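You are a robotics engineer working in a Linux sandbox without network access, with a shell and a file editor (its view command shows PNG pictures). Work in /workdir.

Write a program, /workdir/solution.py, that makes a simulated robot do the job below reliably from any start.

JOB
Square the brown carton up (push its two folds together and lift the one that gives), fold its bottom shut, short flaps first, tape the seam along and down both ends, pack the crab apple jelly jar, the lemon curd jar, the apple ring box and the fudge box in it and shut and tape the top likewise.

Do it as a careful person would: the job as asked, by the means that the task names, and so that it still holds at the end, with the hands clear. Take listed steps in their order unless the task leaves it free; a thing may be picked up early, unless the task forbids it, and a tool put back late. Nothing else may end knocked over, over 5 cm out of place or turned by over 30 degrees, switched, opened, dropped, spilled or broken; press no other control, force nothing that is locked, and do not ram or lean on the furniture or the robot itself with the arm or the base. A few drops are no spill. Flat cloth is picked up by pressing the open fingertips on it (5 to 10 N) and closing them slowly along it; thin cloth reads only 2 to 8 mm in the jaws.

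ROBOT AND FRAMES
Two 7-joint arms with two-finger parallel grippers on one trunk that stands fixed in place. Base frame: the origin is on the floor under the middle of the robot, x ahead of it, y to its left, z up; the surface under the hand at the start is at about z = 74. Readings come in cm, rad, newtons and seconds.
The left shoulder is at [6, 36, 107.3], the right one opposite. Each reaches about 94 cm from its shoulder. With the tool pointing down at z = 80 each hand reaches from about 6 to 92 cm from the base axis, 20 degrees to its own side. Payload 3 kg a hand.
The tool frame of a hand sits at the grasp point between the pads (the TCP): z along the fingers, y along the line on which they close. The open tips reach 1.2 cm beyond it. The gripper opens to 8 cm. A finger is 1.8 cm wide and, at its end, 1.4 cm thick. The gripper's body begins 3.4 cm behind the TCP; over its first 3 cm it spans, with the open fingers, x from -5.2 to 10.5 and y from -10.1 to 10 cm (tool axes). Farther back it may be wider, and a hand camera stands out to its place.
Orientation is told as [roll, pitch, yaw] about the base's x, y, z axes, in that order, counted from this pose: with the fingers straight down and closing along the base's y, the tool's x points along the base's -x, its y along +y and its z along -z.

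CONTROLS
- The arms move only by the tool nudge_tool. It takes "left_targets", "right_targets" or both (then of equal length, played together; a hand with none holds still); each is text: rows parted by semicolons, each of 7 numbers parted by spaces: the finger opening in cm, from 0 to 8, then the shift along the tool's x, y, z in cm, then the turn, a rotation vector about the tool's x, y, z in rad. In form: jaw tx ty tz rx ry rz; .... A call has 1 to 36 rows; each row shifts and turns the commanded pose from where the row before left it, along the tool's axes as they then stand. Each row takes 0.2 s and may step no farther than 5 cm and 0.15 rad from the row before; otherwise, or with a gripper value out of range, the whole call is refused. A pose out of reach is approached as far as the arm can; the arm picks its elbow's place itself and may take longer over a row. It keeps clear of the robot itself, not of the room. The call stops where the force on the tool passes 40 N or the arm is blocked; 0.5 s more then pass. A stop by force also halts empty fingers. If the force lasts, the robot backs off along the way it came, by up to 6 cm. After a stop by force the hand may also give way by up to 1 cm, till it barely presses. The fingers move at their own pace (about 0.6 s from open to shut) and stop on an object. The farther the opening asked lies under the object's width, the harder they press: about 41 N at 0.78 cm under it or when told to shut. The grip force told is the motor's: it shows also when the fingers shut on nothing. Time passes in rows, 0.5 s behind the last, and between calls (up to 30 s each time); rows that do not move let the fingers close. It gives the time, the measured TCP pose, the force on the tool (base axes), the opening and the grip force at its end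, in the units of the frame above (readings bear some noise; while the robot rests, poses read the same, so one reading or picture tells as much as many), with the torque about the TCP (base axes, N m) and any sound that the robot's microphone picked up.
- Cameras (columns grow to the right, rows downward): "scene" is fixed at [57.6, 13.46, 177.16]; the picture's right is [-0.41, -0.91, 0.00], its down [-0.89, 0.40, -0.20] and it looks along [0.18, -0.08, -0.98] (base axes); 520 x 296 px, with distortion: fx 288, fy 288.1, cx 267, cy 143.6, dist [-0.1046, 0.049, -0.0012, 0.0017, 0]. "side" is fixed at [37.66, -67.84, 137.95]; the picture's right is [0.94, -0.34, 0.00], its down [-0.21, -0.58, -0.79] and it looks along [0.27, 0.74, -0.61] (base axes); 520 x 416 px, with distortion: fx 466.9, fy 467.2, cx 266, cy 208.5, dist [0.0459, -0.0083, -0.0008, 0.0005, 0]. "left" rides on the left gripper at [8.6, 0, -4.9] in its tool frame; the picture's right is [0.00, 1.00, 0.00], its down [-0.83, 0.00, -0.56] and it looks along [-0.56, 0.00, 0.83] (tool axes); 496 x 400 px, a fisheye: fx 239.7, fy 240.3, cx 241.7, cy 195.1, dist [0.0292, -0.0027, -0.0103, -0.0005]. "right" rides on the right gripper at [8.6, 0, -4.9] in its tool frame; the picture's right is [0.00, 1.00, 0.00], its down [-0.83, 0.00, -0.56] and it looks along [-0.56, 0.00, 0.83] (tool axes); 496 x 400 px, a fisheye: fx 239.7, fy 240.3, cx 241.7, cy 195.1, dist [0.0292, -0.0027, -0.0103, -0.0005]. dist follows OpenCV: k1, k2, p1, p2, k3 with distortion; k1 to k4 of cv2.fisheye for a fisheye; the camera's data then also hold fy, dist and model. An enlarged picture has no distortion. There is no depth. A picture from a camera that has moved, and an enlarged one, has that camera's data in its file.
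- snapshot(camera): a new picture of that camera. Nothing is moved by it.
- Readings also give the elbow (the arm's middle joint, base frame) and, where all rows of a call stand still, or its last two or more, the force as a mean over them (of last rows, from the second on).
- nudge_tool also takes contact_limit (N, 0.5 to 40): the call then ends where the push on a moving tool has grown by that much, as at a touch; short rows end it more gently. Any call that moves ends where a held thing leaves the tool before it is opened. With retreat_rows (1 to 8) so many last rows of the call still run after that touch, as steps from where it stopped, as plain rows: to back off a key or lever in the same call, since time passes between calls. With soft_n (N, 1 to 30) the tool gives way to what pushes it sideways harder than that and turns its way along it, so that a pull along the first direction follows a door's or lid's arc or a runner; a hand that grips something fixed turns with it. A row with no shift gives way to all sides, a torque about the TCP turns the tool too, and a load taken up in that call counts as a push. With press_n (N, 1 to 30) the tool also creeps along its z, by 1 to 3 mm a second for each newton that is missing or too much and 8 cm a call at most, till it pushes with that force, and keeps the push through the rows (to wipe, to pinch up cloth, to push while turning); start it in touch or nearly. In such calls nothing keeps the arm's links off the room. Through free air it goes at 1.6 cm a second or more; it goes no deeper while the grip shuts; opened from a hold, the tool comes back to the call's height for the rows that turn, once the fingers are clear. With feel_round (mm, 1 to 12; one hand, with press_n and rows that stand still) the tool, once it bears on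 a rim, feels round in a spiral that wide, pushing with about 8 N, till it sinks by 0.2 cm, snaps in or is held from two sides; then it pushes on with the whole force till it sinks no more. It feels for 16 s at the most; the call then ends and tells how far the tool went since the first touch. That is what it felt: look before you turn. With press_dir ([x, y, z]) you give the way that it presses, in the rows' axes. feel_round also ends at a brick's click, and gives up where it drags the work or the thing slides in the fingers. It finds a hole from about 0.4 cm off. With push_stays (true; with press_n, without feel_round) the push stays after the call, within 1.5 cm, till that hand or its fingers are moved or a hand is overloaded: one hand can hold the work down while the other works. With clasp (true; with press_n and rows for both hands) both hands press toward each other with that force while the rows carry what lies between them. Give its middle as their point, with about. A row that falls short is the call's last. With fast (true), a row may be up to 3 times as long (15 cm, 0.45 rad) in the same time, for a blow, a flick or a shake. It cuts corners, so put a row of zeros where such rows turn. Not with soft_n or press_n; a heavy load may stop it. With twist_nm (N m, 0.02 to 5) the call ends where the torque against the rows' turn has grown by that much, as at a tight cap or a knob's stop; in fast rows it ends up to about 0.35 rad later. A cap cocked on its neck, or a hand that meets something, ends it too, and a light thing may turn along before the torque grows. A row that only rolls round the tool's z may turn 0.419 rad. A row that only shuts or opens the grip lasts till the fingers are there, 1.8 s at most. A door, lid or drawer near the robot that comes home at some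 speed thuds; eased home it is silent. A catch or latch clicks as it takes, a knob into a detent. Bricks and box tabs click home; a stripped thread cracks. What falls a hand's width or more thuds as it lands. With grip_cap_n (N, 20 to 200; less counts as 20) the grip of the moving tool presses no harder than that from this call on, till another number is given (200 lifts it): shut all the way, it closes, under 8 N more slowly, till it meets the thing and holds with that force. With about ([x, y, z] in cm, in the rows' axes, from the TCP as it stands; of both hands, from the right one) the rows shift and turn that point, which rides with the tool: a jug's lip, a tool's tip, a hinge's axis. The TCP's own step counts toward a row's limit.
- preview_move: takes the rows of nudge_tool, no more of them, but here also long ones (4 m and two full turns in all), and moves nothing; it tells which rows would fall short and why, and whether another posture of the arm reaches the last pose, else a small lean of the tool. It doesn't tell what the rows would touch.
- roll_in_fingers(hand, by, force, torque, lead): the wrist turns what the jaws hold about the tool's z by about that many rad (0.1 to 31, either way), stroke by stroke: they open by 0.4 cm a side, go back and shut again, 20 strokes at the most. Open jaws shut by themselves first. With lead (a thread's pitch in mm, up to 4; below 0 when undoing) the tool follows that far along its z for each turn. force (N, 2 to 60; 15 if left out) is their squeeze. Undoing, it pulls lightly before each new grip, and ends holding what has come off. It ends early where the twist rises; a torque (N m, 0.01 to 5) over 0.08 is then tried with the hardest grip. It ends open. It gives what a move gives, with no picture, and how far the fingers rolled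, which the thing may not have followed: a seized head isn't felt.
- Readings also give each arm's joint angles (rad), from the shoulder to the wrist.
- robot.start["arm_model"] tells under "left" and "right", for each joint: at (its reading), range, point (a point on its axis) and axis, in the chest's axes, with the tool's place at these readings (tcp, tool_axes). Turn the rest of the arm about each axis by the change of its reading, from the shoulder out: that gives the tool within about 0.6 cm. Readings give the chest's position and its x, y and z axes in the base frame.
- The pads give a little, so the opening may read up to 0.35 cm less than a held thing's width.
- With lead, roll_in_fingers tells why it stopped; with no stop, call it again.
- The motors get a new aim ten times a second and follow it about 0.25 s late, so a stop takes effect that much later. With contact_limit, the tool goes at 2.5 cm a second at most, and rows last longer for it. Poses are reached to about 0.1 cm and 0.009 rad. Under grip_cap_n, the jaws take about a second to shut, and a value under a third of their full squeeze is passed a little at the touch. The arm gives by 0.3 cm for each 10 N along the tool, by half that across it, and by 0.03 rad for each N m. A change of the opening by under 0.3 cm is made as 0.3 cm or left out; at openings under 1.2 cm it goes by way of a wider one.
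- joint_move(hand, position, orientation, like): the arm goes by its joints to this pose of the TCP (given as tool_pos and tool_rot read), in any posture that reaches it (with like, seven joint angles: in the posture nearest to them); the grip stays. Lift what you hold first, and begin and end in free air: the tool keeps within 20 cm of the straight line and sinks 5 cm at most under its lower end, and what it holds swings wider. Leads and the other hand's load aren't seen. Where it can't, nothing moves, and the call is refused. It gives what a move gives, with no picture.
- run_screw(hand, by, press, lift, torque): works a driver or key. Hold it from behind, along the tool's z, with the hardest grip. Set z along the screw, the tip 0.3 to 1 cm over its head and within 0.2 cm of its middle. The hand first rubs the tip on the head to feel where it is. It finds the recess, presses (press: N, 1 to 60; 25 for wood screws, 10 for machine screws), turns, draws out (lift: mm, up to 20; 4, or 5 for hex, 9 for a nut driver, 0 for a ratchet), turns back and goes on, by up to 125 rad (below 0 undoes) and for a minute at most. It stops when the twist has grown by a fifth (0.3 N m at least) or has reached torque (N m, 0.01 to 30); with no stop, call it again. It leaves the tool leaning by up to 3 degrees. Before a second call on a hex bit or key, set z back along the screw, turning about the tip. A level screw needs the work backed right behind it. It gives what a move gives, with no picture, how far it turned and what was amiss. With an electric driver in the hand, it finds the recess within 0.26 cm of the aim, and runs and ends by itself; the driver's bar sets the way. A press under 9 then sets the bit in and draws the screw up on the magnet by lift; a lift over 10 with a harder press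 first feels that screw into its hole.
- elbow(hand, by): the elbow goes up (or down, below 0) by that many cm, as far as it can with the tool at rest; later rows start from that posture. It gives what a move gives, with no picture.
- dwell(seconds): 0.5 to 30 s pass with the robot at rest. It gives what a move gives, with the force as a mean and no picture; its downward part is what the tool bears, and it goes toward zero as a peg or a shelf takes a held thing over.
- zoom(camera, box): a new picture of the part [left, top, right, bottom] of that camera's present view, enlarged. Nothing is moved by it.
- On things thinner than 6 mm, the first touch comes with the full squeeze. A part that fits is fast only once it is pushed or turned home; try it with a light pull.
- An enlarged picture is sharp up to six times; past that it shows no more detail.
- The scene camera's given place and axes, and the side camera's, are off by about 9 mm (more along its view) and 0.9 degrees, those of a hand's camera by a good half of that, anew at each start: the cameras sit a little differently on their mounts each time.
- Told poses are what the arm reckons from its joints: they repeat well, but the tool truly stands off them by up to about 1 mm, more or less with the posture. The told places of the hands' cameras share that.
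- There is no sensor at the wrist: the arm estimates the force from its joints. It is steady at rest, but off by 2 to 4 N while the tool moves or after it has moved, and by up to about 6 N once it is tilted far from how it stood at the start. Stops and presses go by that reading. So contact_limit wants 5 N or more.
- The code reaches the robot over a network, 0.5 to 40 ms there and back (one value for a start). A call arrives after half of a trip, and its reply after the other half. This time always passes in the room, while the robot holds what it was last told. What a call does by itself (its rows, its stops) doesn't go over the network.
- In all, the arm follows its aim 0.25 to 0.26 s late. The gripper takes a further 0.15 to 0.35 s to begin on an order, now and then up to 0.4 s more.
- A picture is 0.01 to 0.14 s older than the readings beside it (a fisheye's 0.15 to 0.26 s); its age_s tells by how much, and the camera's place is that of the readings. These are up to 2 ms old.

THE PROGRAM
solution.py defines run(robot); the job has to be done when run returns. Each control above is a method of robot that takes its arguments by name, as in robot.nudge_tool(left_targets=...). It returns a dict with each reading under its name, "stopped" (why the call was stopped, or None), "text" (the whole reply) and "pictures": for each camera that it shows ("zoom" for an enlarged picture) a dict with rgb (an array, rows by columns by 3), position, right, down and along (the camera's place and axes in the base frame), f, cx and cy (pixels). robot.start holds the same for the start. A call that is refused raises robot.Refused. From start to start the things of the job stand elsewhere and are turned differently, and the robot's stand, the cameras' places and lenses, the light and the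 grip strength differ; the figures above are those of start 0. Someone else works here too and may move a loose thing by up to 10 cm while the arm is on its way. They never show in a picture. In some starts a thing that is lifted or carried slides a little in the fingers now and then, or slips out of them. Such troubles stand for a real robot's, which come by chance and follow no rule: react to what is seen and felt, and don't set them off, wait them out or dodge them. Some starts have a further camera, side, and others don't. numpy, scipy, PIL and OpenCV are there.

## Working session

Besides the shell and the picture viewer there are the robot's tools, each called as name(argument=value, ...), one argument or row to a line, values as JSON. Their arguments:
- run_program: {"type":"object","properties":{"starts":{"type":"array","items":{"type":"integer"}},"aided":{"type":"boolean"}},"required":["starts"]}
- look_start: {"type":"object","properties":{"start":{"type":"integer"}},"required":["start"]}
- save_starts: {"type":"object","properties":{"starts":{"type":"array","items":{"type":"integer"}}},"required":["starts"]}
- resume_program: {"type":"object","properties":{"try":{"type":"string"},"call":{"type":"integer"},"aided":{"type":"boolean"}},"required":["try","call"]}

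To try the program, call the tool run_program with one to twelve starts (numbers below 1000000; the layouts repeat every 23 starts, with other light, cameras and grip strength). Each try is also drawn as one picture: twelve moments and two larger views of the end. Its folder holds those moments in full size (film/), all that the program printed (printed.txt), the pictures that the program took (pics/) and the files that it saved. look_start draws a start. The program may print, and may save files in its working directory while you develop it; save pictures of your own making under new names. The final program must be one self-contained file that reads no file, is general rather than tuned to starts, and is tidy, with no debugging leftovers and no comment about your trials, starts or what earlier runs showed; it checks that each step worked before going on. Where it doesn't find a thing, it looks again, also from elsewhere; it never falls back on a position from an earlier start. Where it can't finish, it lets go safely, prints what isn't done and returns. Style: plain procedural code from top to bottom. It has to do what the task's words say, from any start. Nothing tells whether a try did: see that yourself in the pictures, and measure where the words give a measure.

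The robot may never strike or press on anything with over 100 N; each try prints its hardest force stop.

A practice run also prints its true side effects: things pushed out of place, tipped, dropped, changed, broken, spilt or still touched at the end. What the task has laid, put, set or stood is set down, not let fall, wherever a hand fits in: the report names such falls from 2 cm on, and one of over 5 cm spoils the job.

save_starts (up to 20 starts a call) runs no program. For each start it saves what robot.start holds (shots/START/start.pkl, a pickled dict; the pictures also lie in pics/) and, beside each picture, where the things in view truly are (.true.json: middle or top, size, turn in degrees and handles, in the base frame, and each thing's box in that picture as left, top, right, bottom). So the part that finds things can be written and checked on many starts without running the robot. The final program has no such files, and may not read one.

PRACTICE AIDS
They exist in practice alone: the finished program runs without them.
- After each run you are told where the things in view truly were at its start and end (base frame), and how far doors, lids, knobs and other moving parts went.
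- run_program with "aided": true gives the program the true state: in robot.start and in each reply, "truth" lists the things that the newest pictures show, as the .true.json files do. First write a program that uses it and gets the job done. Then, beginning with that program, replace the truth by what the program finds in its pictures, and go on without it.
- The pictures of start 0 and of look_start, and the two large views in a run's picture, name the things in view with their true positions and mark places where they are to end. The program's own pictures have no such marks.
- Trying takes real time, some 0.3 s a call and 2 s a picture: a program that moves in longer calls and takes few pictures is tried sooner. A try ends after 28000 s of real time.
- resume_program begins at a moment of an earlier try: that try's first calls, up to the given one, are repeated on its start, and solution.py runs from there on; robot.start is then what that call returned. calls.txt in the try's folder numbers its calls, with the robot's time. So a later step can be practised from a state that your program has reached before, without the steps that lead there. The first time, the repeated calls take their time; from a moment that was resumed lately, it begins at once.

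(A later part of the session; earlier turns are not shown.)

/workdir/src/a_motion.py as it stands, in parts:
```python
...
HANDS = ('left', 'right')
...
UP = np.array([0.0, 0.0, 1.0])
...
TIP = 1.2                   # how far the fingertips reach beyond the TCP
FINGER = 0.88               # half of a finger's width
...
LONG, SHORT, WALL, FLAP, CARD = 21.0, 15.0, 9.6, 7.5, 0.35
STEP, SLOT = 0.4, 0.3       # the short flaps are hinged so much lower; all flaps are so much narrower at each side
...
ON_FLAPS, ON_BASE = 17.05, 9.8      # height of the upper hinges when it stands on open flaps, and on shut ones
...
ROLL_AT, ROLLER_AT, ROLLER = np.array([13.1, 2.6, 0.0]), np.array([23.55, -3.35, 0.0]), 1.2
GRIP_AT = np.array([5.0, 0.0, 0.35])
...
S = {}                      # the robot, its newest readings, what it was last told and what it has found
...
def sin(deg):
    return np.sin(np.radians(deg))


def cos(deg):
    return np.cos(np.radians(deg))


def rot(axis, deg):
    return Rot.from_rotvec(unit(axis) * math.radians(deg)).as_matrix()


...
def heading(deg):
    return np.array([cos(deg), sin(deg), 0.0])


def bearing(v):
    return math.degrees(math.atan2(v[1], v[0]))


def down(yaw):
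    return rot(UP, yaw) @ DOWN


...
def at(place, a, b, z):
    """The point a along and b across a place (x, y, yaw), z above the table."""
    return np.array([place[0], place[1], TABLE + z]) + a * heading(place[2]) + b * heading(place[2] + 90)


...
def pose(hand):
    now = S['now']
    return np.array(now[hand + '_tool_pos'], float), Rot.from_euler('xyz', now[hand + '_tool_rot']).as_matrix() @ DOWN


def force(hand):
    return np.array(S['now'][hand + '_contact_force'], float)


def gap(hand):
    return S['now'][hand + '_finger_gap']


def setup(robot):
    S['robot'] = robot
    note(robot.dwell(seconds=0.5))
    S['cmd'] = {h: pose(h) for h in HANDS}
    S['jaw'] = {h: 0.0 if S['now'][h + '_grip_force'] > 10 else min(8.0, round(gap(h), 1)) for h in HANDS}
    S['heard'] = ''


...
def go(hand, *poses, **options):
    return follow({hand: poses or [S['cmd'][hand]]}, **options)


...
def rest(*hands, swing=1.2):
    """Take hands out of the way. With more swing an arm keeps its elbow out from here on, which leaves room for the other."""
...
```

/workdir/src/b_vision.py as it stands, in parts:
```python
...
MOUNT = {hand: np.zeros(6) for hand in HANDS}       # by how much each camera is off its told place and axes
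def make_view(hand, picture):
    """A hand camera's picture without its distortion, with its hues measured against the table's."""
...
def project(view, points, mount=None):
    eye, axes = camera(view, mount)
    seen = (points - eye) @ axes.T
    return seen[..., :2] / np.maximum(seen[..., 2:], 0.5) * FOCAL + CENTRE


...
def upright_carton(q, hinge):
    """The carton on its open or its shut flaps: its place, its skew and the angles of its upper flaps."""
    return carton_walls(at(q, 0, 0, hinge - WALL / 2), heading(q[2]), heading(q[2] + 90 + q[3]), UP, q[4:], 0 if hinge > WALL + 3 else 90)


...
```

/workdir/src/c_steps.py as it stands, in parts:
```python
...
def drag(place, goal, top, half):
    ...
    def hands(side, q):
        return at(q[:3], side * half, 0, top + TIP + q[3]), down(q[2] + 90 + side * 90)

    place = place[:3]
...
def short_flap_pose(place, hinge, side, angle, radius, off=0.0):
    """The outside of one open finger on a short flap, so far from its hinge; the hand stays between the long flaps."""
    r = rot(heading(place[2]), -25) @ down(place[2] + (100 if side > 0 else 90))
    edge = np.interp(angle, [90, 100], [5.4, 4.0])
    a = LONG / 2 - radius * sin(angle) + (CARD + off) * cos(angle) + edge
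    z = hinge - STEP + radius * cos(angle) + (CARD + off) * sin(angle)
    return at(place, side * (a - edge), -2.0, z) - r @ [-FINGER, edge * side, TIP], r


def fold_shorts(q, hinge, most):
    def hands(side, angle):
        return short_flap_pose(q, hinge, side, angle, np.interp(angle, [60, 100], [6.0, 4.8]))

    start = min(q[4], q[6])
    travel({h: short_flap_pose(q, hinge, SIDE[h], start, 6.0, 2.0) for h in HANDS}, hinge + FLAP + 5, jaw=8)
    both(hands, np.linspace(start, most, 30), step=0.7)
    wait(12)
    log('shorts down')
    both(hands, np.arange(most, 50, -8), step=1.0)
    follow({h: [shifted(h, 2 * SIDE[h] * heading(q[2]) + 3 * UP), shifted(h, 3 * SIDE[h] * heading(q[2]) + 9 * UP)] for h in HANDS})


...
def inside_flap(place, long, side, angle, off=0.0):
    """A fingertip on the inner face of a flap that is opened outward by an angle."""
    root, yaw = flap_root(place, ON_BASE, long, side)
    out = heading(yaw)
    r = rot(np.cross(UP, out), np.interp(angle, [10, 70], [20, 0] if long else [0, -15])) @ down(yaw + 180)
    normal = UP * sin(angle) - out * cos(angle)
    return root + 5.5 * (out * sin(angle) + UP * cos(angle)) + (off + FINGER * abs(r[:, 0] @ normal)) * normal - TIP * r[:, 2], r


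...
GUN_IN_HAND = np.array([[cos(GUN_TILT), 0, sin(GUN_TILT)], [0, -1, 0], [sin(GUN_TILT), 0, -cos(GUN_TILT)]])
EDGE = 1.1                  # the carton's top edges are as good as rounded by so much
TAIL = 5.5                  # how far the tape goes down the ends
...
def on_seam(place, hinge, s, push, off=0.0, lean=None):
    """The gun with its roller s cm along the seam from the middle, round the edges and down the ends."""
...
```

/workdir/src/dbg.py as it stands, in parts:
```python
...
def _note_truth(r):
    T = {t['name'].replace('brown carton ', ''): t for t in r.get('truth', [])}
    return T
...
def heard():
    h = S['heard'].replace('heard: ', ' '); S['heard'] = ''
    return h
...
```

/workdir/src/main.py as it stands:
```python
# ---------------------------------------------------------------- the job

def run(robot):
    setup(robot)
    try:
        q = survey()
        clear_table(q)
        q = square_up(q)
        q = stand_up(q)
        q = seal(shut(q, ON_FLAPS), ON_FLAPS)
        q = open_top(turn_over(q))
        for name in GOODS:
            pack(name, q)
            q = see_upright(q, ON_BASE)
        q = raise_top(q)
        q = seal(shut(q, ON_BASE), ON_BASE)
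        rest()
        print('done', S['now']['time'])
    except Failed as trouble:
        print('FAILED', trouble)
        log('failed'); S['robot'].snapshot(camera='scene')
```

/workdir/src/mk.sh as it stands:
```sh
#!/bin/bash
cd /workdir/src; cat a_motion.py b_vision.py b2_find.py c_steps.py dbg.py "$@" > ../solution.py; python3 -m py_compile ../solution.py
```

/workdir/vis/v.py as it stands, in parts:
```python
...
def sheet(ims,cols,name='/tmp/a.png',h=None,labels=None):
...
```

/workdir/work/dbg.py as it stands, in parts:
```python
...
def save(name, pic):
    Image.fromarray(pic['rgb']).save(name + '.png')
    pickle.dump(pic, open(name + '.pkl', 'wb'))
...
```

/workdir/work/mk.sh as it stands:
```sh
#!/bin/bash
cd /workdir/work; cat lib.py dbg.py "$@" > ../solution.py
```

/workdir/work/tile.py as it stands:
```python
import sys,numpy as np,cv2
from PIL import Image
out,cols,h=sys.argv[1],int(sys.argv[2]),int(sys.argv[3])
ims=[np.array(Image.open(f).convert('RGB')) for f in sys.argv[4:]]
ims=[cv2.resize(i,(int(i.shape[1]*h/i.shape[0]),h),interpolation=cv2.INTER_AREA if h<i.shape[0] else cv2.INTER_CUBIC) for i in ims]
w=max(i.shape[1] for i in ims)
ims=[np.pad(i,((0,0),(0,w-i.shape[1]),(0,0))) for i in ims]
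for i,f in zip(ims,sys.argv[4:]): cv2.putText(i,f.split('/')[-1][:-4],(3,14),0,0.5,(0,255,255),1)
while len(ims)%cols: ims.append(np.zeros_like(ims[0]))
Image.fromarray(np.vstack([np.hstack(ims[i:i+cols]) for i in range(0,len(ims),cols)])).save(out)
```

```bash
cd /workdir; python3 - <<'EOF'
s=open('src/c_steps.py').read()
a=s.index("    r = rot(heading(place[2]), -25) @ down(place[2] + (100"); b=s.index("def fold_shorts")
s=s[:a]+'''    end = [*place[:2], place[2] + 90 - side * 90]
    r = rot(heading(end[2]), -25) @ down(end[2] + 95 + side * 5)
    a = LONG / 2 - radius * sin(angle) + (CARD + off) * cos(angle)
    z = hinge - STEP + radius * cos(angle) + (CARD + off) * sin(angle)
    return at(end, a, -2.0, z) - r @ [-FINGER, np.interp(angle, [90, 100], [5.4, 4.0]), TIP], r


'''+s[b:]
s=s.replace('''        return at(q[:3], side * half, 0, top + TIP + q[3]), down(q[2] + 90 + side * 90)
''','''        lean = 20 if side < 0 and half < 12 else 0
        r = rot(heading(q[2] + 90), -lean) @ down(q[2] + 90 + side * 90)
        return at(q[:3], side * half, 0, top + FINGER * sin(lean) + q[3]) - TIP * r[:, 2], r
''')
s=s.replace("[20, 0] if long else [0, -15])) @ down(yaw + 180)","[20, 0] if long else [0, -15] if side > 0 else [20, -15])) @ down(yaw + 180)")
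open('src/c_steps.py','w').write(s)
EOF
cd vis; python3 dry.py 68.5
```

```text
 fold_shorts err 0.0 reach 67.7 (0.39, 'l7') (4.1, 'r3-1') (-0.87, 'body', 'body0')
 fold_longs err 0.0 reach 68.4 (0.68, 'r2') (5.6, 'l2-4') (1.37, 'dark', 'dark')
 fold_long err 0.0 reach 70.3 (0.67, 'r2') (3.8, 'l2-4') (1.32, 'f2', 'dark')
 splay err 0.0 reach 69.0 (0.52, 'l2') (4.5, 'r4-1') (1.3, 'bump', 'bump')
 fold_shorts err 0.0 reach 67.6 (0.38, 'l7') (4.2, 'r3-1') (-0.89, 'body0', 'body0')
 fold_longs err 0.0 reach 67.7 (0.59, 'r2') (5.7, 'l2-4') (1.37, 'dark', 'dark')
 fold_long err 0.0 reach 69.7 (0.57, 'r2') (3.9, 'l2-4') (1.37, 'dark', 'dark')
 lay_strip err 0.0 reach 69.2 (0.16, 'l5') (4.3, 'l2-1') (7.8, 'f1', 'bump')
691.7000000000135
```

```bash
cd /workdir; sed -i 's/np.interp(angle, \[60, 100\], \[6.0, 4.8\])/np.interp(angle, [60, 100], [6.0, 4.3])/' src/c_steps.py; src/mk.sh main.py
```

```text
(no output)
```

run_program(
  starts=[24],
  aided=true,
)

```text
start 24: the program ran to its end; ended at 931 s after 411 calls; force stops 0; side effects: none; picture: runs/060_start24/film.png
truly, at the start (base frame, cm): brown carton middle [70.0, 3.7, 74.2], turned -77.0 degrees; crab apple jelly jar middle [73.1, 24.5, 77.1], turned -38.0 degrees; brown carton inside top [65.9, 2.7, 81.8], turned -77.0 degrees; lemon curd jar middle [84.3, -23.4, 77.1], turned 99.0 degrees; apple ring box middle [90.6, 13.6, 77.0], turned -57.0 degrees; fudge box middle [76.0, -29.7, 76.0], turned -94.0 degrees; brown carton back bottom flap middle [65.0, -12.9, 75.1], turned to 0.0 degrees (shut 90.0, open 0.0); brown carton left bottom flap middle [61.2, 4.7, 74.8], turned to 0.0 degrees (shut 90.0, open 0.0); brown carton right bottom flap middle [66.1, -15.7, 74.4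], turned to -0.0 degrees (shut 90.0, open 0.0); brown carton front bottom flap middle [61.6, 1.7, 74.2], turned to 0.0 degrees (shut 90.0, open 0.0); brown carton left wall middle [69.3, 6.6, 74.8], turned to 2.0 degrees (shut 90.0, open 0.0); brown carton back wall middle [73.4, -10.9, 75.1], turned to 178.0 degrees (shut 90.0, open 0.0); brown carton right wall middle [74.1, -13.9, 74.4], turned to 2.0 degrees (shut 90.0, open 0.0); brown carton left top flap middle [77.3, 8.5, 74.8], turned to 0.0 degrees (shut 90.0, open 0.0); brown carton front top flap middle [78.4, 5.7, 74.2], turned to 0.0 degrees (shut 90.0, open 0.0); brown carton back top flap middle [81.8, -8.9, 75.1], turned to 0.0 degrees (shut 90.0, open 0.0)
truly, at the end (base frame, cm): brown carton middle [73.5, -6.8, 79.0], turned -142.0 degrees; crab apple jelly jar middle [66.3, -6.7, 77.8], turned -58.0 degrees; brown carton inside top [68.7, -0.8, 74.8], turned -142.0 degrees; lemon curd jar middle [62.4, -1.8, 77.8], turned -130.0 degrees; apple ring box middle [73.8, 2.0, 77.7], turned -52.0 degrees; fudge box middle [68.3, 0.0, 76.3], turned 128.0 degrees; brown carton right top flap middle [63.0, -5.1, 83.4], turned to 89.8 degrees (shut 90.0, open 0.0); brown carton right wall middle [60.1, -7.6, 79.0], turned to 87.5 degrees (shut 90.0, open 0.0); brown carton back top flap middle [65.8, 1.8, 83.8], turned to 90.0 degrees (shut 90.0, open 0.0); brown carton front top flap middle [71.1, -3.8, 83.8], turned to 90.1 degrees (shut 90.0, open 0.0); brown carton back wall middle [63.5, 4.8, 79.0], turned to 92.5 degrees (shut 90.0, open 0.0); brown carton left top flap middle [73.9, 3.2, 83.4], turned to 89.8 degrees (shut 90.0, open 0.0); brown carton right bottom flap middle [63.0, -5.1, 74.5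], turned to 89.7 degrees (shut 90.0, open 0.0); brown carton left wall middle [76.8, 5.7, 79.0], turned to 87.5 degrees (shut 90.0, open 0.0); brown carton back bottom flap middle [65.8, 1.8, 74.2], turned to 90.0 degrees (shut 90.0, open 0.0); brown carton front bottom flap middle [71.1, -3.8, 74.2], turned to 90.0 degrees (shut 90.0, open 0.0)
truly, parts that move: brown carton back bottom flap turns from 90 (shut) to 0 (open) degrees: 0 at the start, -1.4 to 90.3 on the way, 90 at the end; brown carton left bottom flap turns from 90 (shut) to 0 (open) degrees: 0 at the start, 0 to 113.1 on the way, 89.7 at the end; brown carton right bottom flap turns from 90 (shut) to 0 (open) degrees: -0 at the start, -0 to 116.4 on the way, 89.7 at the end; brown carton front bottom flap turns from 90 (shut) to 0 (open) degrees: 0 at the start, -2.1 to 90.3 on the way, 90 at the end; brown carton left wall turns from 90 (shut) to 0 (open) degrees: 2 at the start, 2 to 135 on the way, 87.5 at the end; brown carton back wall turns from 90 (shut) to 0 (open) degrees: 178 at the start, 45 to 178 on the way, 92.5 at the end; brown carton right wall turns from 90 (shut) to 0 (open) degrees: 2 at the start, 2 to 135 on the way, 87.5 at the end; brown carton left top flap turns from 90 (shut) to 0 (open) degrees: 0 at the start, -122.6 to 99.8 on the way, 89.8 at the end
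.04] g7.97 r F[0, 1, 2] d[-0.03, -0.03, 0.01] g7.93 
left long t773 l F[5, -2, 7] d[0.04, -0.18, 0.37] g3.97 r F[0, 2, 1] d[-0.05, -0.04, -0.04] g7.96 
right long t796 l F[2, -1, 7] d[-0.04, -0.1, 0.37] g3.97 r F[-4, 6, 7] d[-0.26, 0.23, 0.33] g4.04 
  look 35 t802 l off [-0.09  0.06  0.03] q [-0.9, 0.8, 1.4, 1.7, -0.4, 1.1, -1.1] r off [ 0.05 -0.1   0.  ] q [-1.4, 0.3, 1.8, 2.2, -0.2, 0.7, -0.5]
upright true [68.5, -1.0, 38.5, 2.3, 88.4, 39.3, 88.4, 39.3] err [-0.17, -0.09, 0.11, -0.03, 1.65, 1.07, 0.68, 1.66]
  look 36 t820 l off [-0.   -0.04 -0.17] q [-0.3, 0.5, 0.2, 1.8, -0.4, 0.3, -2.8]
gun true [75.9, 38.4, 5.0] err [-0.09, 0.06, 0.86]
  look 37 t829 l off [-0.04 -0.02 -0.03] q [-0.2, 0.6, 0.2, 1.8, -0.4, 0.3, -2.8]
holder t838 l F[0, 2, -3] d[-0.01, 0.01, -0.04] g2.20 r F[-2, 1, 8] d[0.05, 0.05, 0.28] g4.47 
hover t848 l F[0, 1, -4] d[0.01, 0.03, -0.01] g2.20 r F[-1, 1, 7] d[0.05, 0.04, 0.25] g4.48 
landed t849 l F[0, 2, -2] d[0.07, 0.06, 0.12] g2.20 r F[-1, 2, 5] d[0.07, 0.04, 0.18] g4.51 
tack t852 l F[-1, 0, 1] d[0.02, 0.08, 0.19] g2.20 r F[0, 0, 5] d[0.04, 0.04, 0.1] g4.51  rip, rip
let go t856 l F[-1, 2, -5] d[0.09, 0.03, -0.05] g2.20 r F[0, 0, -1] d[-0.02, -0.04, -0.06] g4.53  snap
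steady t864 l F[-1, 1, -5] d[0.03, 0.05, 0.02] g2.20 r F[-5, -1, 14] d[0.0, 0.0, 0.0] g8.00 
hover t868 l F[0, 2, -4] d[0.03, 0.07, 0.08] g2.20 r F[-5, -2, 12] d[0.0, 0.01, 0.0] g8.00 
near wall t871 l F[-4, -2, -6] d[-0.14, -0.2, 0.06] g2.25 r F[-4, -1, 14] d[0.0, 0.01, 0.0] g8.00  rip, snap, rip
s -14 t873 l F[-4, -1, -6] d[-0.12, -0.17, -0.06] g2.25 r F[-4, -2, 14] d[0.01, 0.01, 0.0] g8.00  snap, rip, rip
s -9 t875 l F[-1, 2, -2] d[0.1, 0.12, 0.12] g2.21 r F[-4, -1, 14] d[0.01, 0.01, 0.0] g8.00  rip
s 0 t880 l F[0, 0, -3] d[0.11, 0.09, 0.02] g2.20 r F[-5, -2, 14] d[0.01, 0.01, 0.0] g8.00  rip, rip
s 9 t884 l F[-1, 2, 4] d[0.09, 0.15, 0.13] g2.19 r F[-4, -1, 12] d[0.01, 0.01, 0.0] g8.00  rip, rip, rip
s 14 t886 l F[7, 6, 6] d[0.25, 0.72, 0.42] g2.19 r F[-4, -1, 12] d[0.01, 0.01, 0.0] g8.00 
s 18 t888 l F[3, 4, -4] d[0.1, 0.47, -0.36] g2.23 r F[-4, -1, 12] d[0.01, 0.01, 0.0] g8.00  rip, snap, rip
cut t890 l F[2, 3, -6] d[0.03, 0.23, -0.13] g2.24 r F[-4, -1, 12] d[0.01, 0.01, 0.0] g8.00  snap
  look 38 t927 l off [-0.08 -0.    0.02] q [-0.8, 0.6, 1.1, 1.8, -0.2, 1.0, -1.3] r off [ 0.04 -0.03  0.01] q [-0.8, -0.1, 1.1, 2.3, 0.5, 0.6, -0.9]
upright true [68.5, -1.0, 38.5, 2.3, 89.8, 90.0, 89.8, 90.1] err [-0.2, -0.05, 0.33, -0.71, -0.09, -0.16, 2.01, 0.46]
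done 930.6
```

```bash
cd /workdir; grep -v '^  look' runs/060_start24/printed.txt | sed -n '22,200p' | cut -c1-190 | sed 's/, /,/g' | head -75
```

```text
picked apple ring box t87 l F[0,2,0] d[0.0,0.01,-0.06] g4.21 r F[-2,0,-1] d[0.06,-0.05,-0.06] g6.02 
put apple ring box False [ 0.05 -0.05  0.55] t95 l F[-2,0,6] d[0.05,-0.05,0.45] g4.18 r F[-2,-1,0] d[0.05,-0.06,-0.05] g6.02 
pressing t104 l F[-3,1,5] d[0.04,0.02,0.43] g6.96 r F[-2,-1,6] d[0.07,-0.01,0.42] g7.05 
lying true [68.8,-18.8,89.4,2.0] err [-0.18,-0.03,0.28,0.29]
preloaded t120 l F[-4,29,6] d[0.41,1.53,-0.01] g6.01 r F[-3,-26,0] d[0.03,-1.4,0.2] g5.96 
opened t130 l F[0,4,2] d[0.12,0.15,0.11] g6.00 r F[-2,-3,5] d[0.12,-0.03,0.63] g5.97 
over t138 l F[0,0,0] d[-0.01,-0.03,0.07] g6.00 r F[-1,-4,8] d[0.1,-0.03,0.53] g5.97 
lying true [68.9,-12.0,89.4,89.0] err [-0.19,0.01,-0.02,-0.21]
clasped t166 l F[-1,13,-2] d[0.18,0.66,-0.05] g4.99 r F[-1,-11,-3] d[0.17,-0.83,0.05] g5.04 
rolled t176 l F[1,13,-1] d[0.21,0.78,-0.04] g4.98 r F[0,-10,-7] d[0.17,-0.67,0.03] g5.03 
upright true [68.4,-10.9,90.0,0.0,0.0,0.1,-0.0,0.0] err [-0.14,-0.06,-0.25,0.9,0.6,1.26,1.13,0.22]
upright true [68.4,-1.0,39.7,-0.5,0.0,0.1,-0.0,-0.4] err [-0.1,-0.03,0.34,-0.85,1.95,1.01,0.9,0.78]
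shorts down t241 l F[1,0,9] d[-0.12,-0.12,0.51] g7.98 r F[-1,1,1] d[0.05,0.13,0.13] g8.00 
upright true [68.4,-1.0,35.3,-2.5,67.6,-1.5,69.7,-1.4] err [-0.18,-0.1,0.17,-0.81,-0.65,0.25,-0.99,0.81]
held t262 l F[0,1,1] d[-0.06,0.01,0.02] g7.98 r F[-2,1,3] d[0.09,0.01,0.03] g7.97 
left long t274 l F[2,-4,7] d[0.13,-0.21,0.5] g3.98 r F[-3,3,1] d[0.06,-0.01,0.02] g8.00 
right long t297 l F[2,-3,8] d[0.13,-0.24,0.53] g3.99 r F[-6,4,8] d[-0.08,0.34,0.48] g3.97 
upright true [68.3,-1.0,35.6,-2.5,88.8,53.0,88.8,52.8] err [-0.15,-0.06,0.39,-0.4,-0.75,-0.52,-0.99,0.4]
gun true [75.4,38.2,5.0] err [0.01,0.12,0.53]
holder t338 l F[-1,2,-2] d[0.04,0.05,-0.1] g2.20 r F[0,0,10] d[0.02,0.01,0.29] g4.36 
hover t349 l F[0,1,-5] d[-0.04,0.06,-0.08] g2.20 r F[-1,-1,11] d[0.02,0.02,0.28] g4.37 
landed t350 l F[-1,1,3] d[-0.01,0.02,0.17] g2.20 r F[0,0,10] d[0.03,0.02,0.25] g4.38  rip
tack t352 l F[-1,0,3] d[-0.04,0.05,0.23] g2.20 r F[-1,0,11] d[0.03,0.01,0.25] g4.39  rip
let go t356 l F[1,2,-5] d[0.03,-0.04,-0.1] g2.20 r F[-1,-2,-3] d[-0.1,-0.07,-0.15] g4.46  snap
steady t365 l F[0,0,-5] d[-0.05,0.02,-0.08] g2.20 r F[-2,1,12] d[0.0,0.0,0.0] g7.95 
hover t369 l F[0,2,-5] d[0.02,0.13,-0.2] g2.20 r F[-2,1,12] d[-0.01,0.01,0.0] g7.95 
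near wall t372 l F[-6,-2,-4] d[-0.33,-0.13,-0.22] g2.25 r F[-1,2,12] d[0.0,0.01,0.0] g7.95 
s -14 t374 l F[-5,-2,-6] d[-0.3,-0.15,-0.39] g2.26 r F[-1,2,12] d[0.0,0.01,0.0] g7.95  rip,rip
s -9 t376 l F[-6,-2,1] d[-0.47,-0.29,-0.07] g2.29 r F[-2,1,14] d[0.0,0.01,0.0] g7.95  rip
s 0 t380 l F[-2,2,6] d[-0.0,0.12,0.29] g2.20 r F[-2,1,12] d[0.03,0.03,0.0] g7.95  snap
s 9 t385 l F[-1,2,4] d[-0.03,0.2,0.36] g2.20 r F[-2,1,12] d[0.02,0.04,0.0] g7.95 
s 14 t387 l F[2,2,6] d[0.02,0.3,0.49] g2.27 r F[-2,1,12] d[0.02,0.04,0.0] g7.95 
s 18 t389 l F[0,1,6] d[-0.05,0.21,0.46] g2.90 r F[-2,1,14] d[0.02,0.05,0.0] g7.95 
cut t391 l F[2,1,8] d[-0.01,0.27,0.58] g3.15 r F[-2,1,12] d[0.0,0.08,0.0] g7.95 
upright true [68.3,-1.0,35.6,-2.5,90.0,90.3,90.0,90.3] err [-0.1,-0.12,0.42,-0.31,0.83,-1.03,0.68,-1.3]
pressing t432 l F[-1,2,2] d[0.04,-0.06,0.11] g7.00 r F[0,0,1] d[0.11,0.07,0.1] g7.02 
upright true [68.6,-11.0,88.3,-2.4,90.0,90.3,90.0,90.3] err [-0.2,-0.03,-0.05,0.56,0.53,0.3,0.27,-0.24]
clasped t460 l F[-1,13,0] d[0.09,0.74,-0.15] g5.05 r F[4,-12,-4] d[0.31,-0.79,0.07] g5.00 
rolled t470 l F[2,12,-2] d[0.25,0.87,-0.27] g5.06 r F[-1,-10,-4] d[0.11,-0.64,-0.02] g5.00 
upright true [68.8,-10.8,89.4,2.4,0.0,1.3,0.0,-0.3] err [-0.14,-0.08,-0.29,0.62,0.55,0.37,1.27,0.73]
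upright true [68.4,-1.1,40.1,2.5,0.0,1.3,0.0,0.1] err [-0.13,-0.11,0.42,-0.9,0.89,-0.08,1.13,1.71]
upright true [68.4,-0.9,40.1,2.0,-70.1,-72.1,-70.8,-71.5] err [-0.16,-0.05,0.05,0.15,0.86,0.9,-0.48,2.41]
fudge box true [75.9,-49.9,0.0] err [-0.14,0.04,0.24]
picked fudge box t562 l F[-1,0,1] d[0.05,0.02,-0.02] g4.00 r F[-2,0,-1] d[-0.05,0.0,-0.07] g4.34 
put fudge box False [ 0.13 -0.03 -0.01] t573 l F[0,0,1] d[0.03,0.03,-0.01] g4.00 r F[-1,1,1] d[0.13,-0.03,-0.11] g4.34 
upright true [68.4,-0.9,40.1,2.0,-70.1,-72.1,-70.8,-71.4] err [-0.15,-0.02,0.01,0.23,0.99,0.92,-0.4,2.29]
apple ring box true [65.2,31.6,0.0] err None
picked apple ring box t597 l F[0,0,0] d[0.02,0.09,0.03] g3.93 r F[-3,1,1] d[0.02,0.0,-0.04] g5.54 
put apple ring box False [0.16 0.03 0.11] t606 l F[-1,-1,2] d[0.16,0.03,0.01] g3.93 r F[-2,0,0] d[-0.01,-0.04,-0.03] g5.54 
upright true [68.8,-0.4,39.7,2.1,-70.4,-72.0,-70.7,-71.4] err [-0.15,-0.1,-0.46,0.39,0.9,0.88,-0.14,2.4]
crab apple jelly jar true [66.0,57.1,0.0] err [-0.31,-0.01,0.0]
picked crab apple jelly jar t630 l F[-1,2,-2] d[-0.03,0.04,-0.01] g4.91 r F[-2,0,-2] d[0.05,-0.01,0.01] g5.54 
put crab apple jelly jar True [-0.08  0.04  0.56] t642 l F[-1,1,0] d[0.0,0.0,0.0] g4.76 r F[-1,0,-1] d[0.06,0.03,0.0] g5.54 
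upright true [68.5,-0.9,38.1,2.4,-70.3,-72.0,-71.1,-71.4] err [-0.11,-0.06,-0.19,0.27,0.81,0.8,-0.42,2.11]
lemon curd jar true [65.1,-60.1,0.0] err [-0.38,0.2,0.0]
picked lemon curd jar t664 l F[0,0,0] d[0.03,0.0,-0.02] g5.96 r F[-1,0,-2] d[-0.06,-0.05,-0.01] g4.92 
put lemon curd jar False [ 0.23 -0.02  0.01] t676 l F[-1,0,0] d[0.02,0.05,-0.07] g5.96 r F[1,0,0] d[0.23,-0.02,-0.09] g4.92 
upright true [68.3,-1.1,38.5,2.0,-70.2,-72.0,-71.1,-71.3] err [-0.1,-0.04,-0.27,0.62,0.9,0.7,-0.77,1.77]
upright true [68.5,-1.1,38.1,2.4,-10.8,-11.1,-14.9,-9.6] err [-0.19,-0.01,0.29,-0.52,1.27,0.16,1.38,0.81]
shorts down t738 l F[0,2,4] d[-0.0,-0.06,0.38] g7.95 r F[-3,-2,1] d[-0.0,-0.11,0.19] g7.94 
upright true [68.5,-1.1,38.1,2.4,50.6,-11.1,52.1,-9.6] err [-0.24,-0.06,0.51,-0.83,3.6,0.17,1.33,0.77]
held t759 l F[1,2,0] d[-0.06,0.02,0.04] g7.97 r F[0,1,2] d[-0.03,-0.03,0.01] g7.93 
left long t773 l F[5,-2,7] d[0.04,-0.18,0.37] g3.97 r F[0,2,1] d[-0.05,-0.04,-0.04] g7.96 
right long t796 l F[2,-1,7] d[-0.04,-0.1,0.37] g3.97 r F[-4,6,7] d[-0.26,0.23,0.33] g4.04 
upright true [68.5,-1.0,38.5,2.3,88.4,39.3,88.4,39.3] err [-0.17,-0.09,0.11,-0.03,1.65,1.07,0.68,1.66]
gun true [75.9,38.4,5.0] err [-0.09,0.06,0.86]
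holder t838 l F[0,2,-3] d[-0.01,0.01,-0.04] g2.20 r F[-2,1,8] d[0.05,0.05,0.28] g4.47 
hover t848 l F[0,1,-4] d[0.01,0.03,-0.01] g2.20 r F[-1,1,7] d[0.05,0.04,0.25] g4.48 
landed t849 l F[0,2,-2] d[0.07,0.06,0.12] g2.20 r F[-1,2,5] d[0.07,0.04,0.18] g4.51 
tack t852 l F[-1,0,1] d[0.02,0.08,0.19] g2.20 r F[0,0,5] d[0.04,0.04,0.1] g4.51  rip,rip
let go t856 l F[-1,2,-5] d[0.09,0.03,-0.05] g2.20 r F[0,0,-1] d[-0.02,-0.04,-0.06] g4.53  snap
steady t864 l F[-1,1,-5] d[0.03,0.05,0.02] g2.20 r F[-5,-1,14] d[0.0,0.0,0.0] g8.00 
hover t868 l F[0,2,-4] d[0.03,0.07,0.08] g2.20 r F[-5,-2,12] d[0.0,0.01,0.0] g8.00 
near wall t871 l F[-4,-2,-6] d[-0.14,-0.2,0.06] g2.25 r F[-4,-1,14] d[0.0,0.01,0.0] g8.00  rip,snap,rip
s -14 t873 l F[-4,-1,-6] d[-0.12,-0.17,-0.06] g2.25 r F[-4,-2,14] d[0.01,0.01,0.0] g8.00  snap,rip,rip
```

View /workdir/runs/060_start24/film.png

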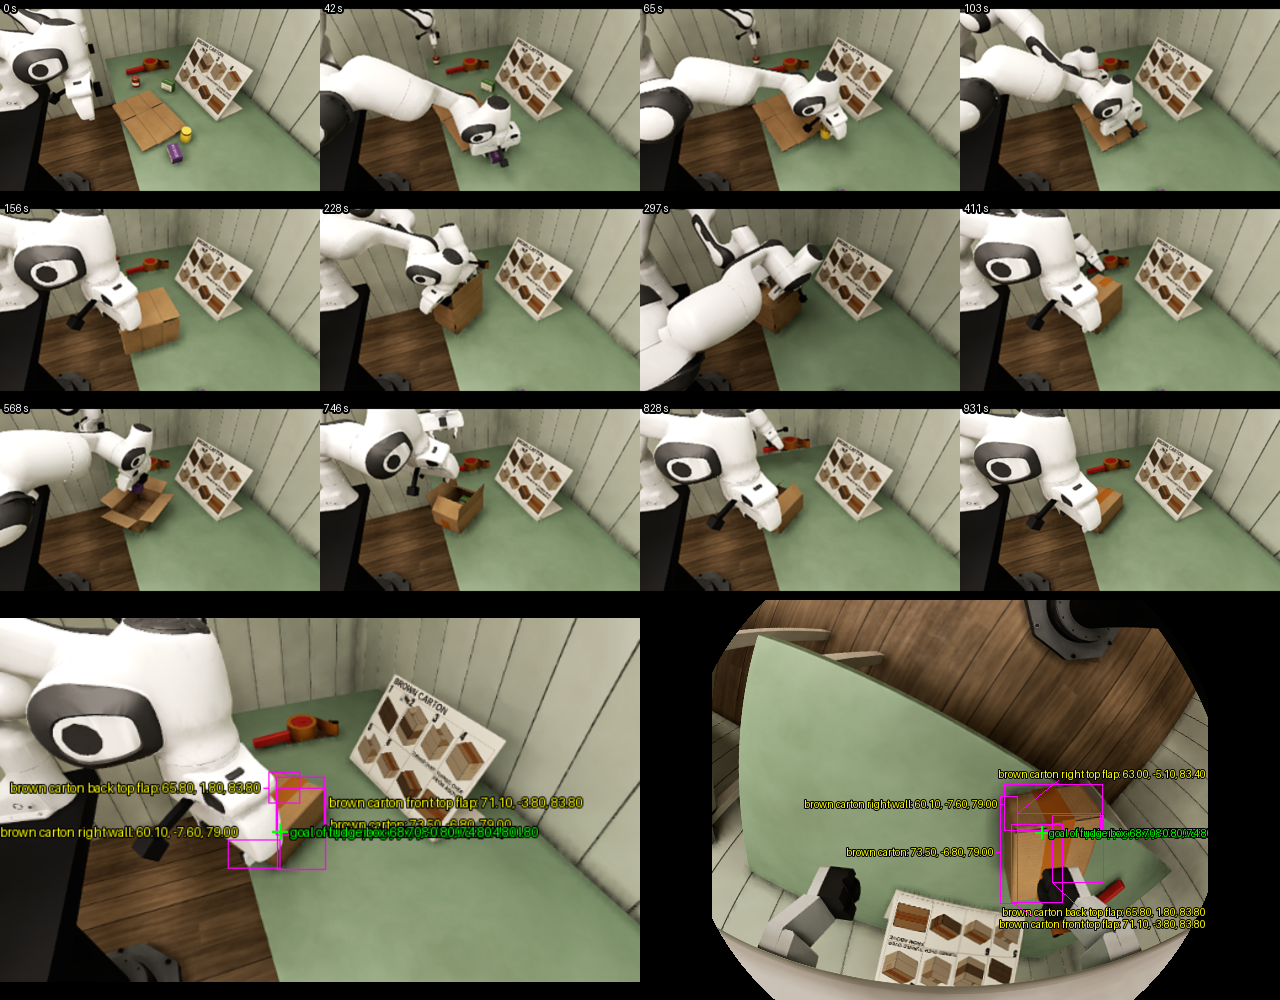

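```bash
cd /workdir; cat >> vis/v.py <<'EOF'
def load(run,n):
    D=pickle.load(open(glob.glob(f'/workdir/runs/{run}*/look{n:02d}.pkl')[0],'rb'))
    MOUNT.update(D['mount'])
    for k in ('table','gun','goods'):
        if D.get(k) is not None: S[k]=D[k]
    for h in HANDS: S.setdefault(('green',h),np.array([-0.2,-0.3]))
    D['views']=[make_view(h,p) for h,p in D['pics'].items()]
    return D
def crop(view,solids,k=2,m=10):
    px=project(view,np.vstack([s.reshape(-1,3) for s in solids])); lo=np.maximum(px.min(0)-m,0).astype(int); hi=(px.max(0)+m).astype(int)
    return cv2.resize(np.clip(view['rgb'][lo[1]:hi[1],lo[0]:hi[0]],0,255).astype(np.uint8),None,fx=k,fy=k,interpolation=cv2.INTER_CUBIC)
EOF
grep -n -A1 -E '^(cut)' runs/060_start24/printed.txt | cut -c1-40; cat > vis/t9.py <<'EOF'
from v import *
ims=[]
for n in map(int,sys.argv[2:]):
    D=load(sys.argv[1],n)
    for v in D['views']: ims.append(crop(v,upright_carton(D['true'],D['hinge'])))
sheet(ims,4,h=330)
EOF
cd vis; python3 t9.py 060 18 38
```

```text
70:cut t391 l F[2, 1, 8] d[-0.01, 0.27, 
71-  look 16 t427 l off [ 0.02  0.02 -0.
--
139:cut t890 l F[2, 3, -6] d[0.03, 0.23,
140-  look 38 t927 l off [-0.08 -0.    0
```

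View /tmp/a.png

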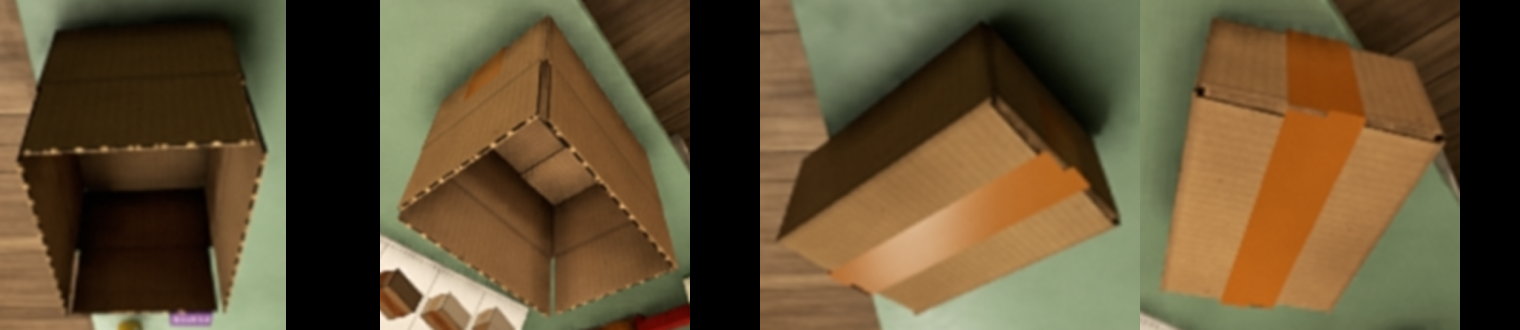

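```bash
cd /workdir/vis; cat > t9.py <<'EOF'
from v import *
ims=[]
for n in map(int,sys.argv[2:]):
    D=load(sys.argv[1],n)
    for v in D['views']:
        c=crop(v,upright_carton(D['true'],D['hinge']),3); ims.append(np.uint8(255*(c/255.)**0.65))
sheet(ims,4,h=360)
EOF
python3 t9.py 060 16 38; cat ../work/e22.py | head -60; grep -n "def on_seam" -A14 ../work/c_steps_old.py
```

```text
def run(robot):
    setup(robot)
    bframe(66.25, 0.1, 0, 17.05)
    gset(14.1, [18.43, 3.35, 3.32])
    trial('T1', [(a, 1.3, -20) for a in (-2.5, -1, 0, 1, 2, 3, 4)])
    pic = snap('side'); zoom_at('side', pic, bpt(0, 0, 2), 50, 'z0')
    trial('T2', [(0, 3, 0), (0, 1.4, 0), (2, 1.4, 0), (2, 2.6, 0), (2, 2.6, -15), (2, 2.6, -30), (3, 2.6, -30), (4, 2.6, -30), (5, 2.6, -30), (6, 2.6, -30), (7, 2.6, -30)])
    zoom_at('side', pic, bpt(3, 0, 2), 50, 'z1')
    trial('T3', [(2, 4, 0), (2, 1.4, 0), (4, 1.4, 0), (4, 5, 0), (4, 8, 0)])
    zoom_at('side', pic, bpt(3, 0, 4), 50, 'z2')
    trial('T3b', [(4, 10, 0), (4, 13, 0), (4, 16, 0), (0, 18, 0), (-6, 20, 0)])
    zoom_at('side', pic, bpt(3, 0, 8), 70, 'z3')
129:def on_seam(place, hinge, s, push, off=0.0):
130-    """The gun with its roller s cm along the seam from the middle, round the edges and down the ends."""
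131-    half, radius = LONG / 2 + CARD, ROLLER + off
132-    bend = np.clip((abs(s) - half) / (ROLLER * math.pi / 2), 0, 1) * 90
133-    below = max(0.0, abs(s) - half - ROLLER * math.pi / 2)
134-    normal = np.sign(s) * heading(place[2]) * sin(bend) + UP * cos(bend)
135-    roller = at(place, np.clip(s, -half, half), 0, hinge + CARD + 0.1 - below) + radius * normal
136-    return gun_pose(place, roller, np.interp(s, [-12, -8, 3, 10, 13], [-10, -5, 18, 45, 56]), -push * normal)
137-
138-
139-def tape(place, hinge):
140-    def holder(z):
141-        r = rot(heading(place[2] + 90), -20) @ down(place[2])
142-        return at(place, -8.5, 0, hinge + z) - r @ [FINGER, 0, TIP], r
143-
```

View /tmp/a.png

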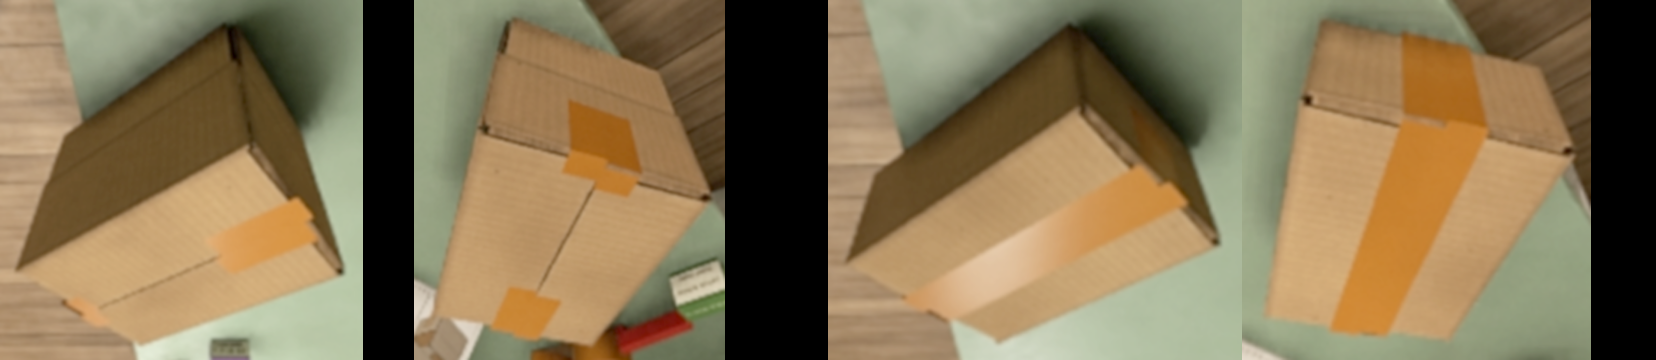

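```bash
cd /workdir; python3 - <<'EOF'
import pickle,glob
from PIL import Image
for n in (14,15):
    D=pickle.load(open(f'runs/060_start24/look{n}.pkl','rb')); Image.fromarray(D['pics']['left']['rgb']).save(f'/tmp/g{n}.png'); print(D['truth'].get('red tape gun'))
EOF
python3 work/tile.py /tmp/a.png 3 420 /tmp/g14.png /tmp/g15.png runs/049_start42/u-13.png runs/049_start42/u-10.png runs/049_start42/u0.png runs/049_start42/u13.png; grep -n nudge runs/060_start24/calls.txt | awk '$2>325 && $2<395 {printf "%s %s; ", $1,$2}' | sed 's/[0-9]*://g'
```

```text
{'name': 'red tape gun', 'centre': [84.6, 40.8, 76.9], 'size': [30.7, 12.5, 5.8], 'yaw': 5.0, 'tilt': 0, 'foot_top_z': [74.0, 79.8], 'handles': [[75.4, 38.2, 76.9]]}
{'name': 'red tape gun', 'centre': [84.6, 40.8, 92.8], 'size': [30.7, 12.5, 5.8], 'yaw': 5.0, 'tilt': 0, 'foot_top_z': [89.8, 95.8], 'handles': [[75.5, 38.2, 92.8]]}
148 325.4; 149 328.3; 152 332.3; 153 335.1; 154 337.0; 155 338.2; 156 346.0; 157 347.6; 158 348.9; 159 350.1; 160 352.4; 161 354.8; 162 356.5; 163 360.6; 164 362.4; 165 364.9; 166 369.3; 167 371.7; 168 374.0; 169 376.4; 170 380.5; 171 384.7; 172 387.0; 173 389.4; 174 391.3; 175 394.5; 
```

View /tmp/a.png

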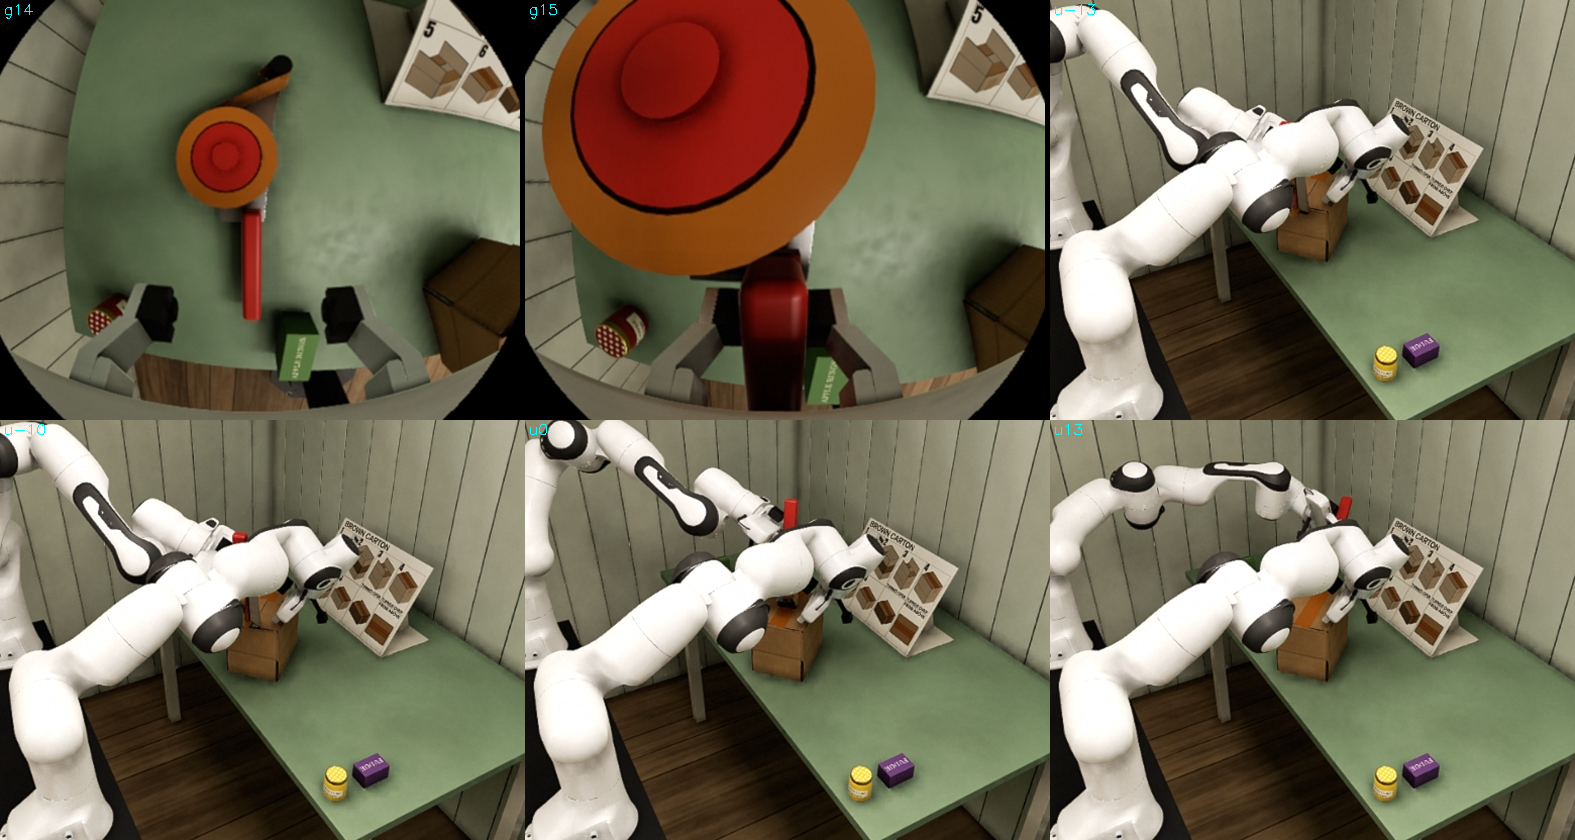

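```bash
cd /workdir; cat >> src/dbg.py <<'EOF'
def restore(run, n):
    import glob
    D = pickle.load(open(glob.glob('/workdir/runs/%s*/look%02d.pkl' % (run, n))[0], 'rb'))
    MOUNT.update(D['mount']); S.update({k: D[k] for k in ('table', 'gun', 'goods')})
    return D
def gun_state(q=None, hinge=0):
    g = _note_truth(S['robot'].snapshot(camera='left')).get('red tape gun')
    if not g: return ''
    p, r = pose('left'); G = r @ GUN_IN_HAND
    H = G.T @ (np.array(g['handles'][0]) - p) + GRIP_AT; C = G.T @ (np.array(g['centre']) - p) + GRIP_AT
    d = C - H
    twist, tilt = bearing(d) - 10.8, math.degrees(math.asin(d[2] / np.linalg.norm(d)))
    out = 'H%s twist %.1f tilt %.1f' % (np.round(H, 1).tolist(), twist, tilt)
    if q is not None:
        R = rot(UP, twist) @ rot([0, 1, 0], -tilt)
        w = p + G @ (C + R @ (ROLLER_AT - [9.39, 1.79, 0]) - GRIP_AT) - at(q, 0, 0, hinge)
        out += ' roller %.2f %.2f %.2f' % (w @ heading(q[2]), w @ heading(q[2] + 90), w[2])
    return out
def glog(tag, q, hinge):
    f = force('left')
    print(tag, 'F %.0f %.0f %.0f g%.2f' % (f @ heading(q[2]), f @ heading(q[2] + 90), f[2], gap('left')), gun_state(q, hinge), heard())
EOF
cat > src/t9.py <<'EOF'


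def run(robot):
    setup(robot)
    q = np.array([68.3, -1.0, 35.6, -2.5, 90, 90, 90, 90]); hinge = ON_FLAPS
    end = LONG / 2 + CARD - 2 * EDGE + (ROLLER + EDGE) * math.pi / 2 + TAIL
    glog('start', q, hinge)
    go('left', on_seam(q, hinge, -9, 0, 5), on_seam(q, hinge, -12, 0, 3), on_seam(q, hinge, -end, 0, 2), step=3, turn=0.1)
    glog('hover', q, hinge)
    go('left', on_seam(q, hinge, -end, 14), step=0.4)
    glog('near wall', q, hinge)
    B = [-end, -13.5, -12.5, -11.5, -10.5, -9.5, -8.5, -7.5, -6, -3, 0, 5, 9, 11, 12.5, 13.5, 15, end]
    for lo, hi in zip(B, B[1:]):
        go('left', *[on_seam(q, hinge, s, np.interp(abs(s), [10.5, 12.5], [16, 14])) for s in np.linspace(lo, hi, round((hi - lo) * 2) + 1)[1:]])
        glog('s %.1f' % hi, q, hinge)
    go('left', on_seam(q, hinge, end, 6, lean=40), turn=0.04)
    glog('cut', q, hinge)
EOF
src/mk.sh t9.py
```

```text
(no output)
```

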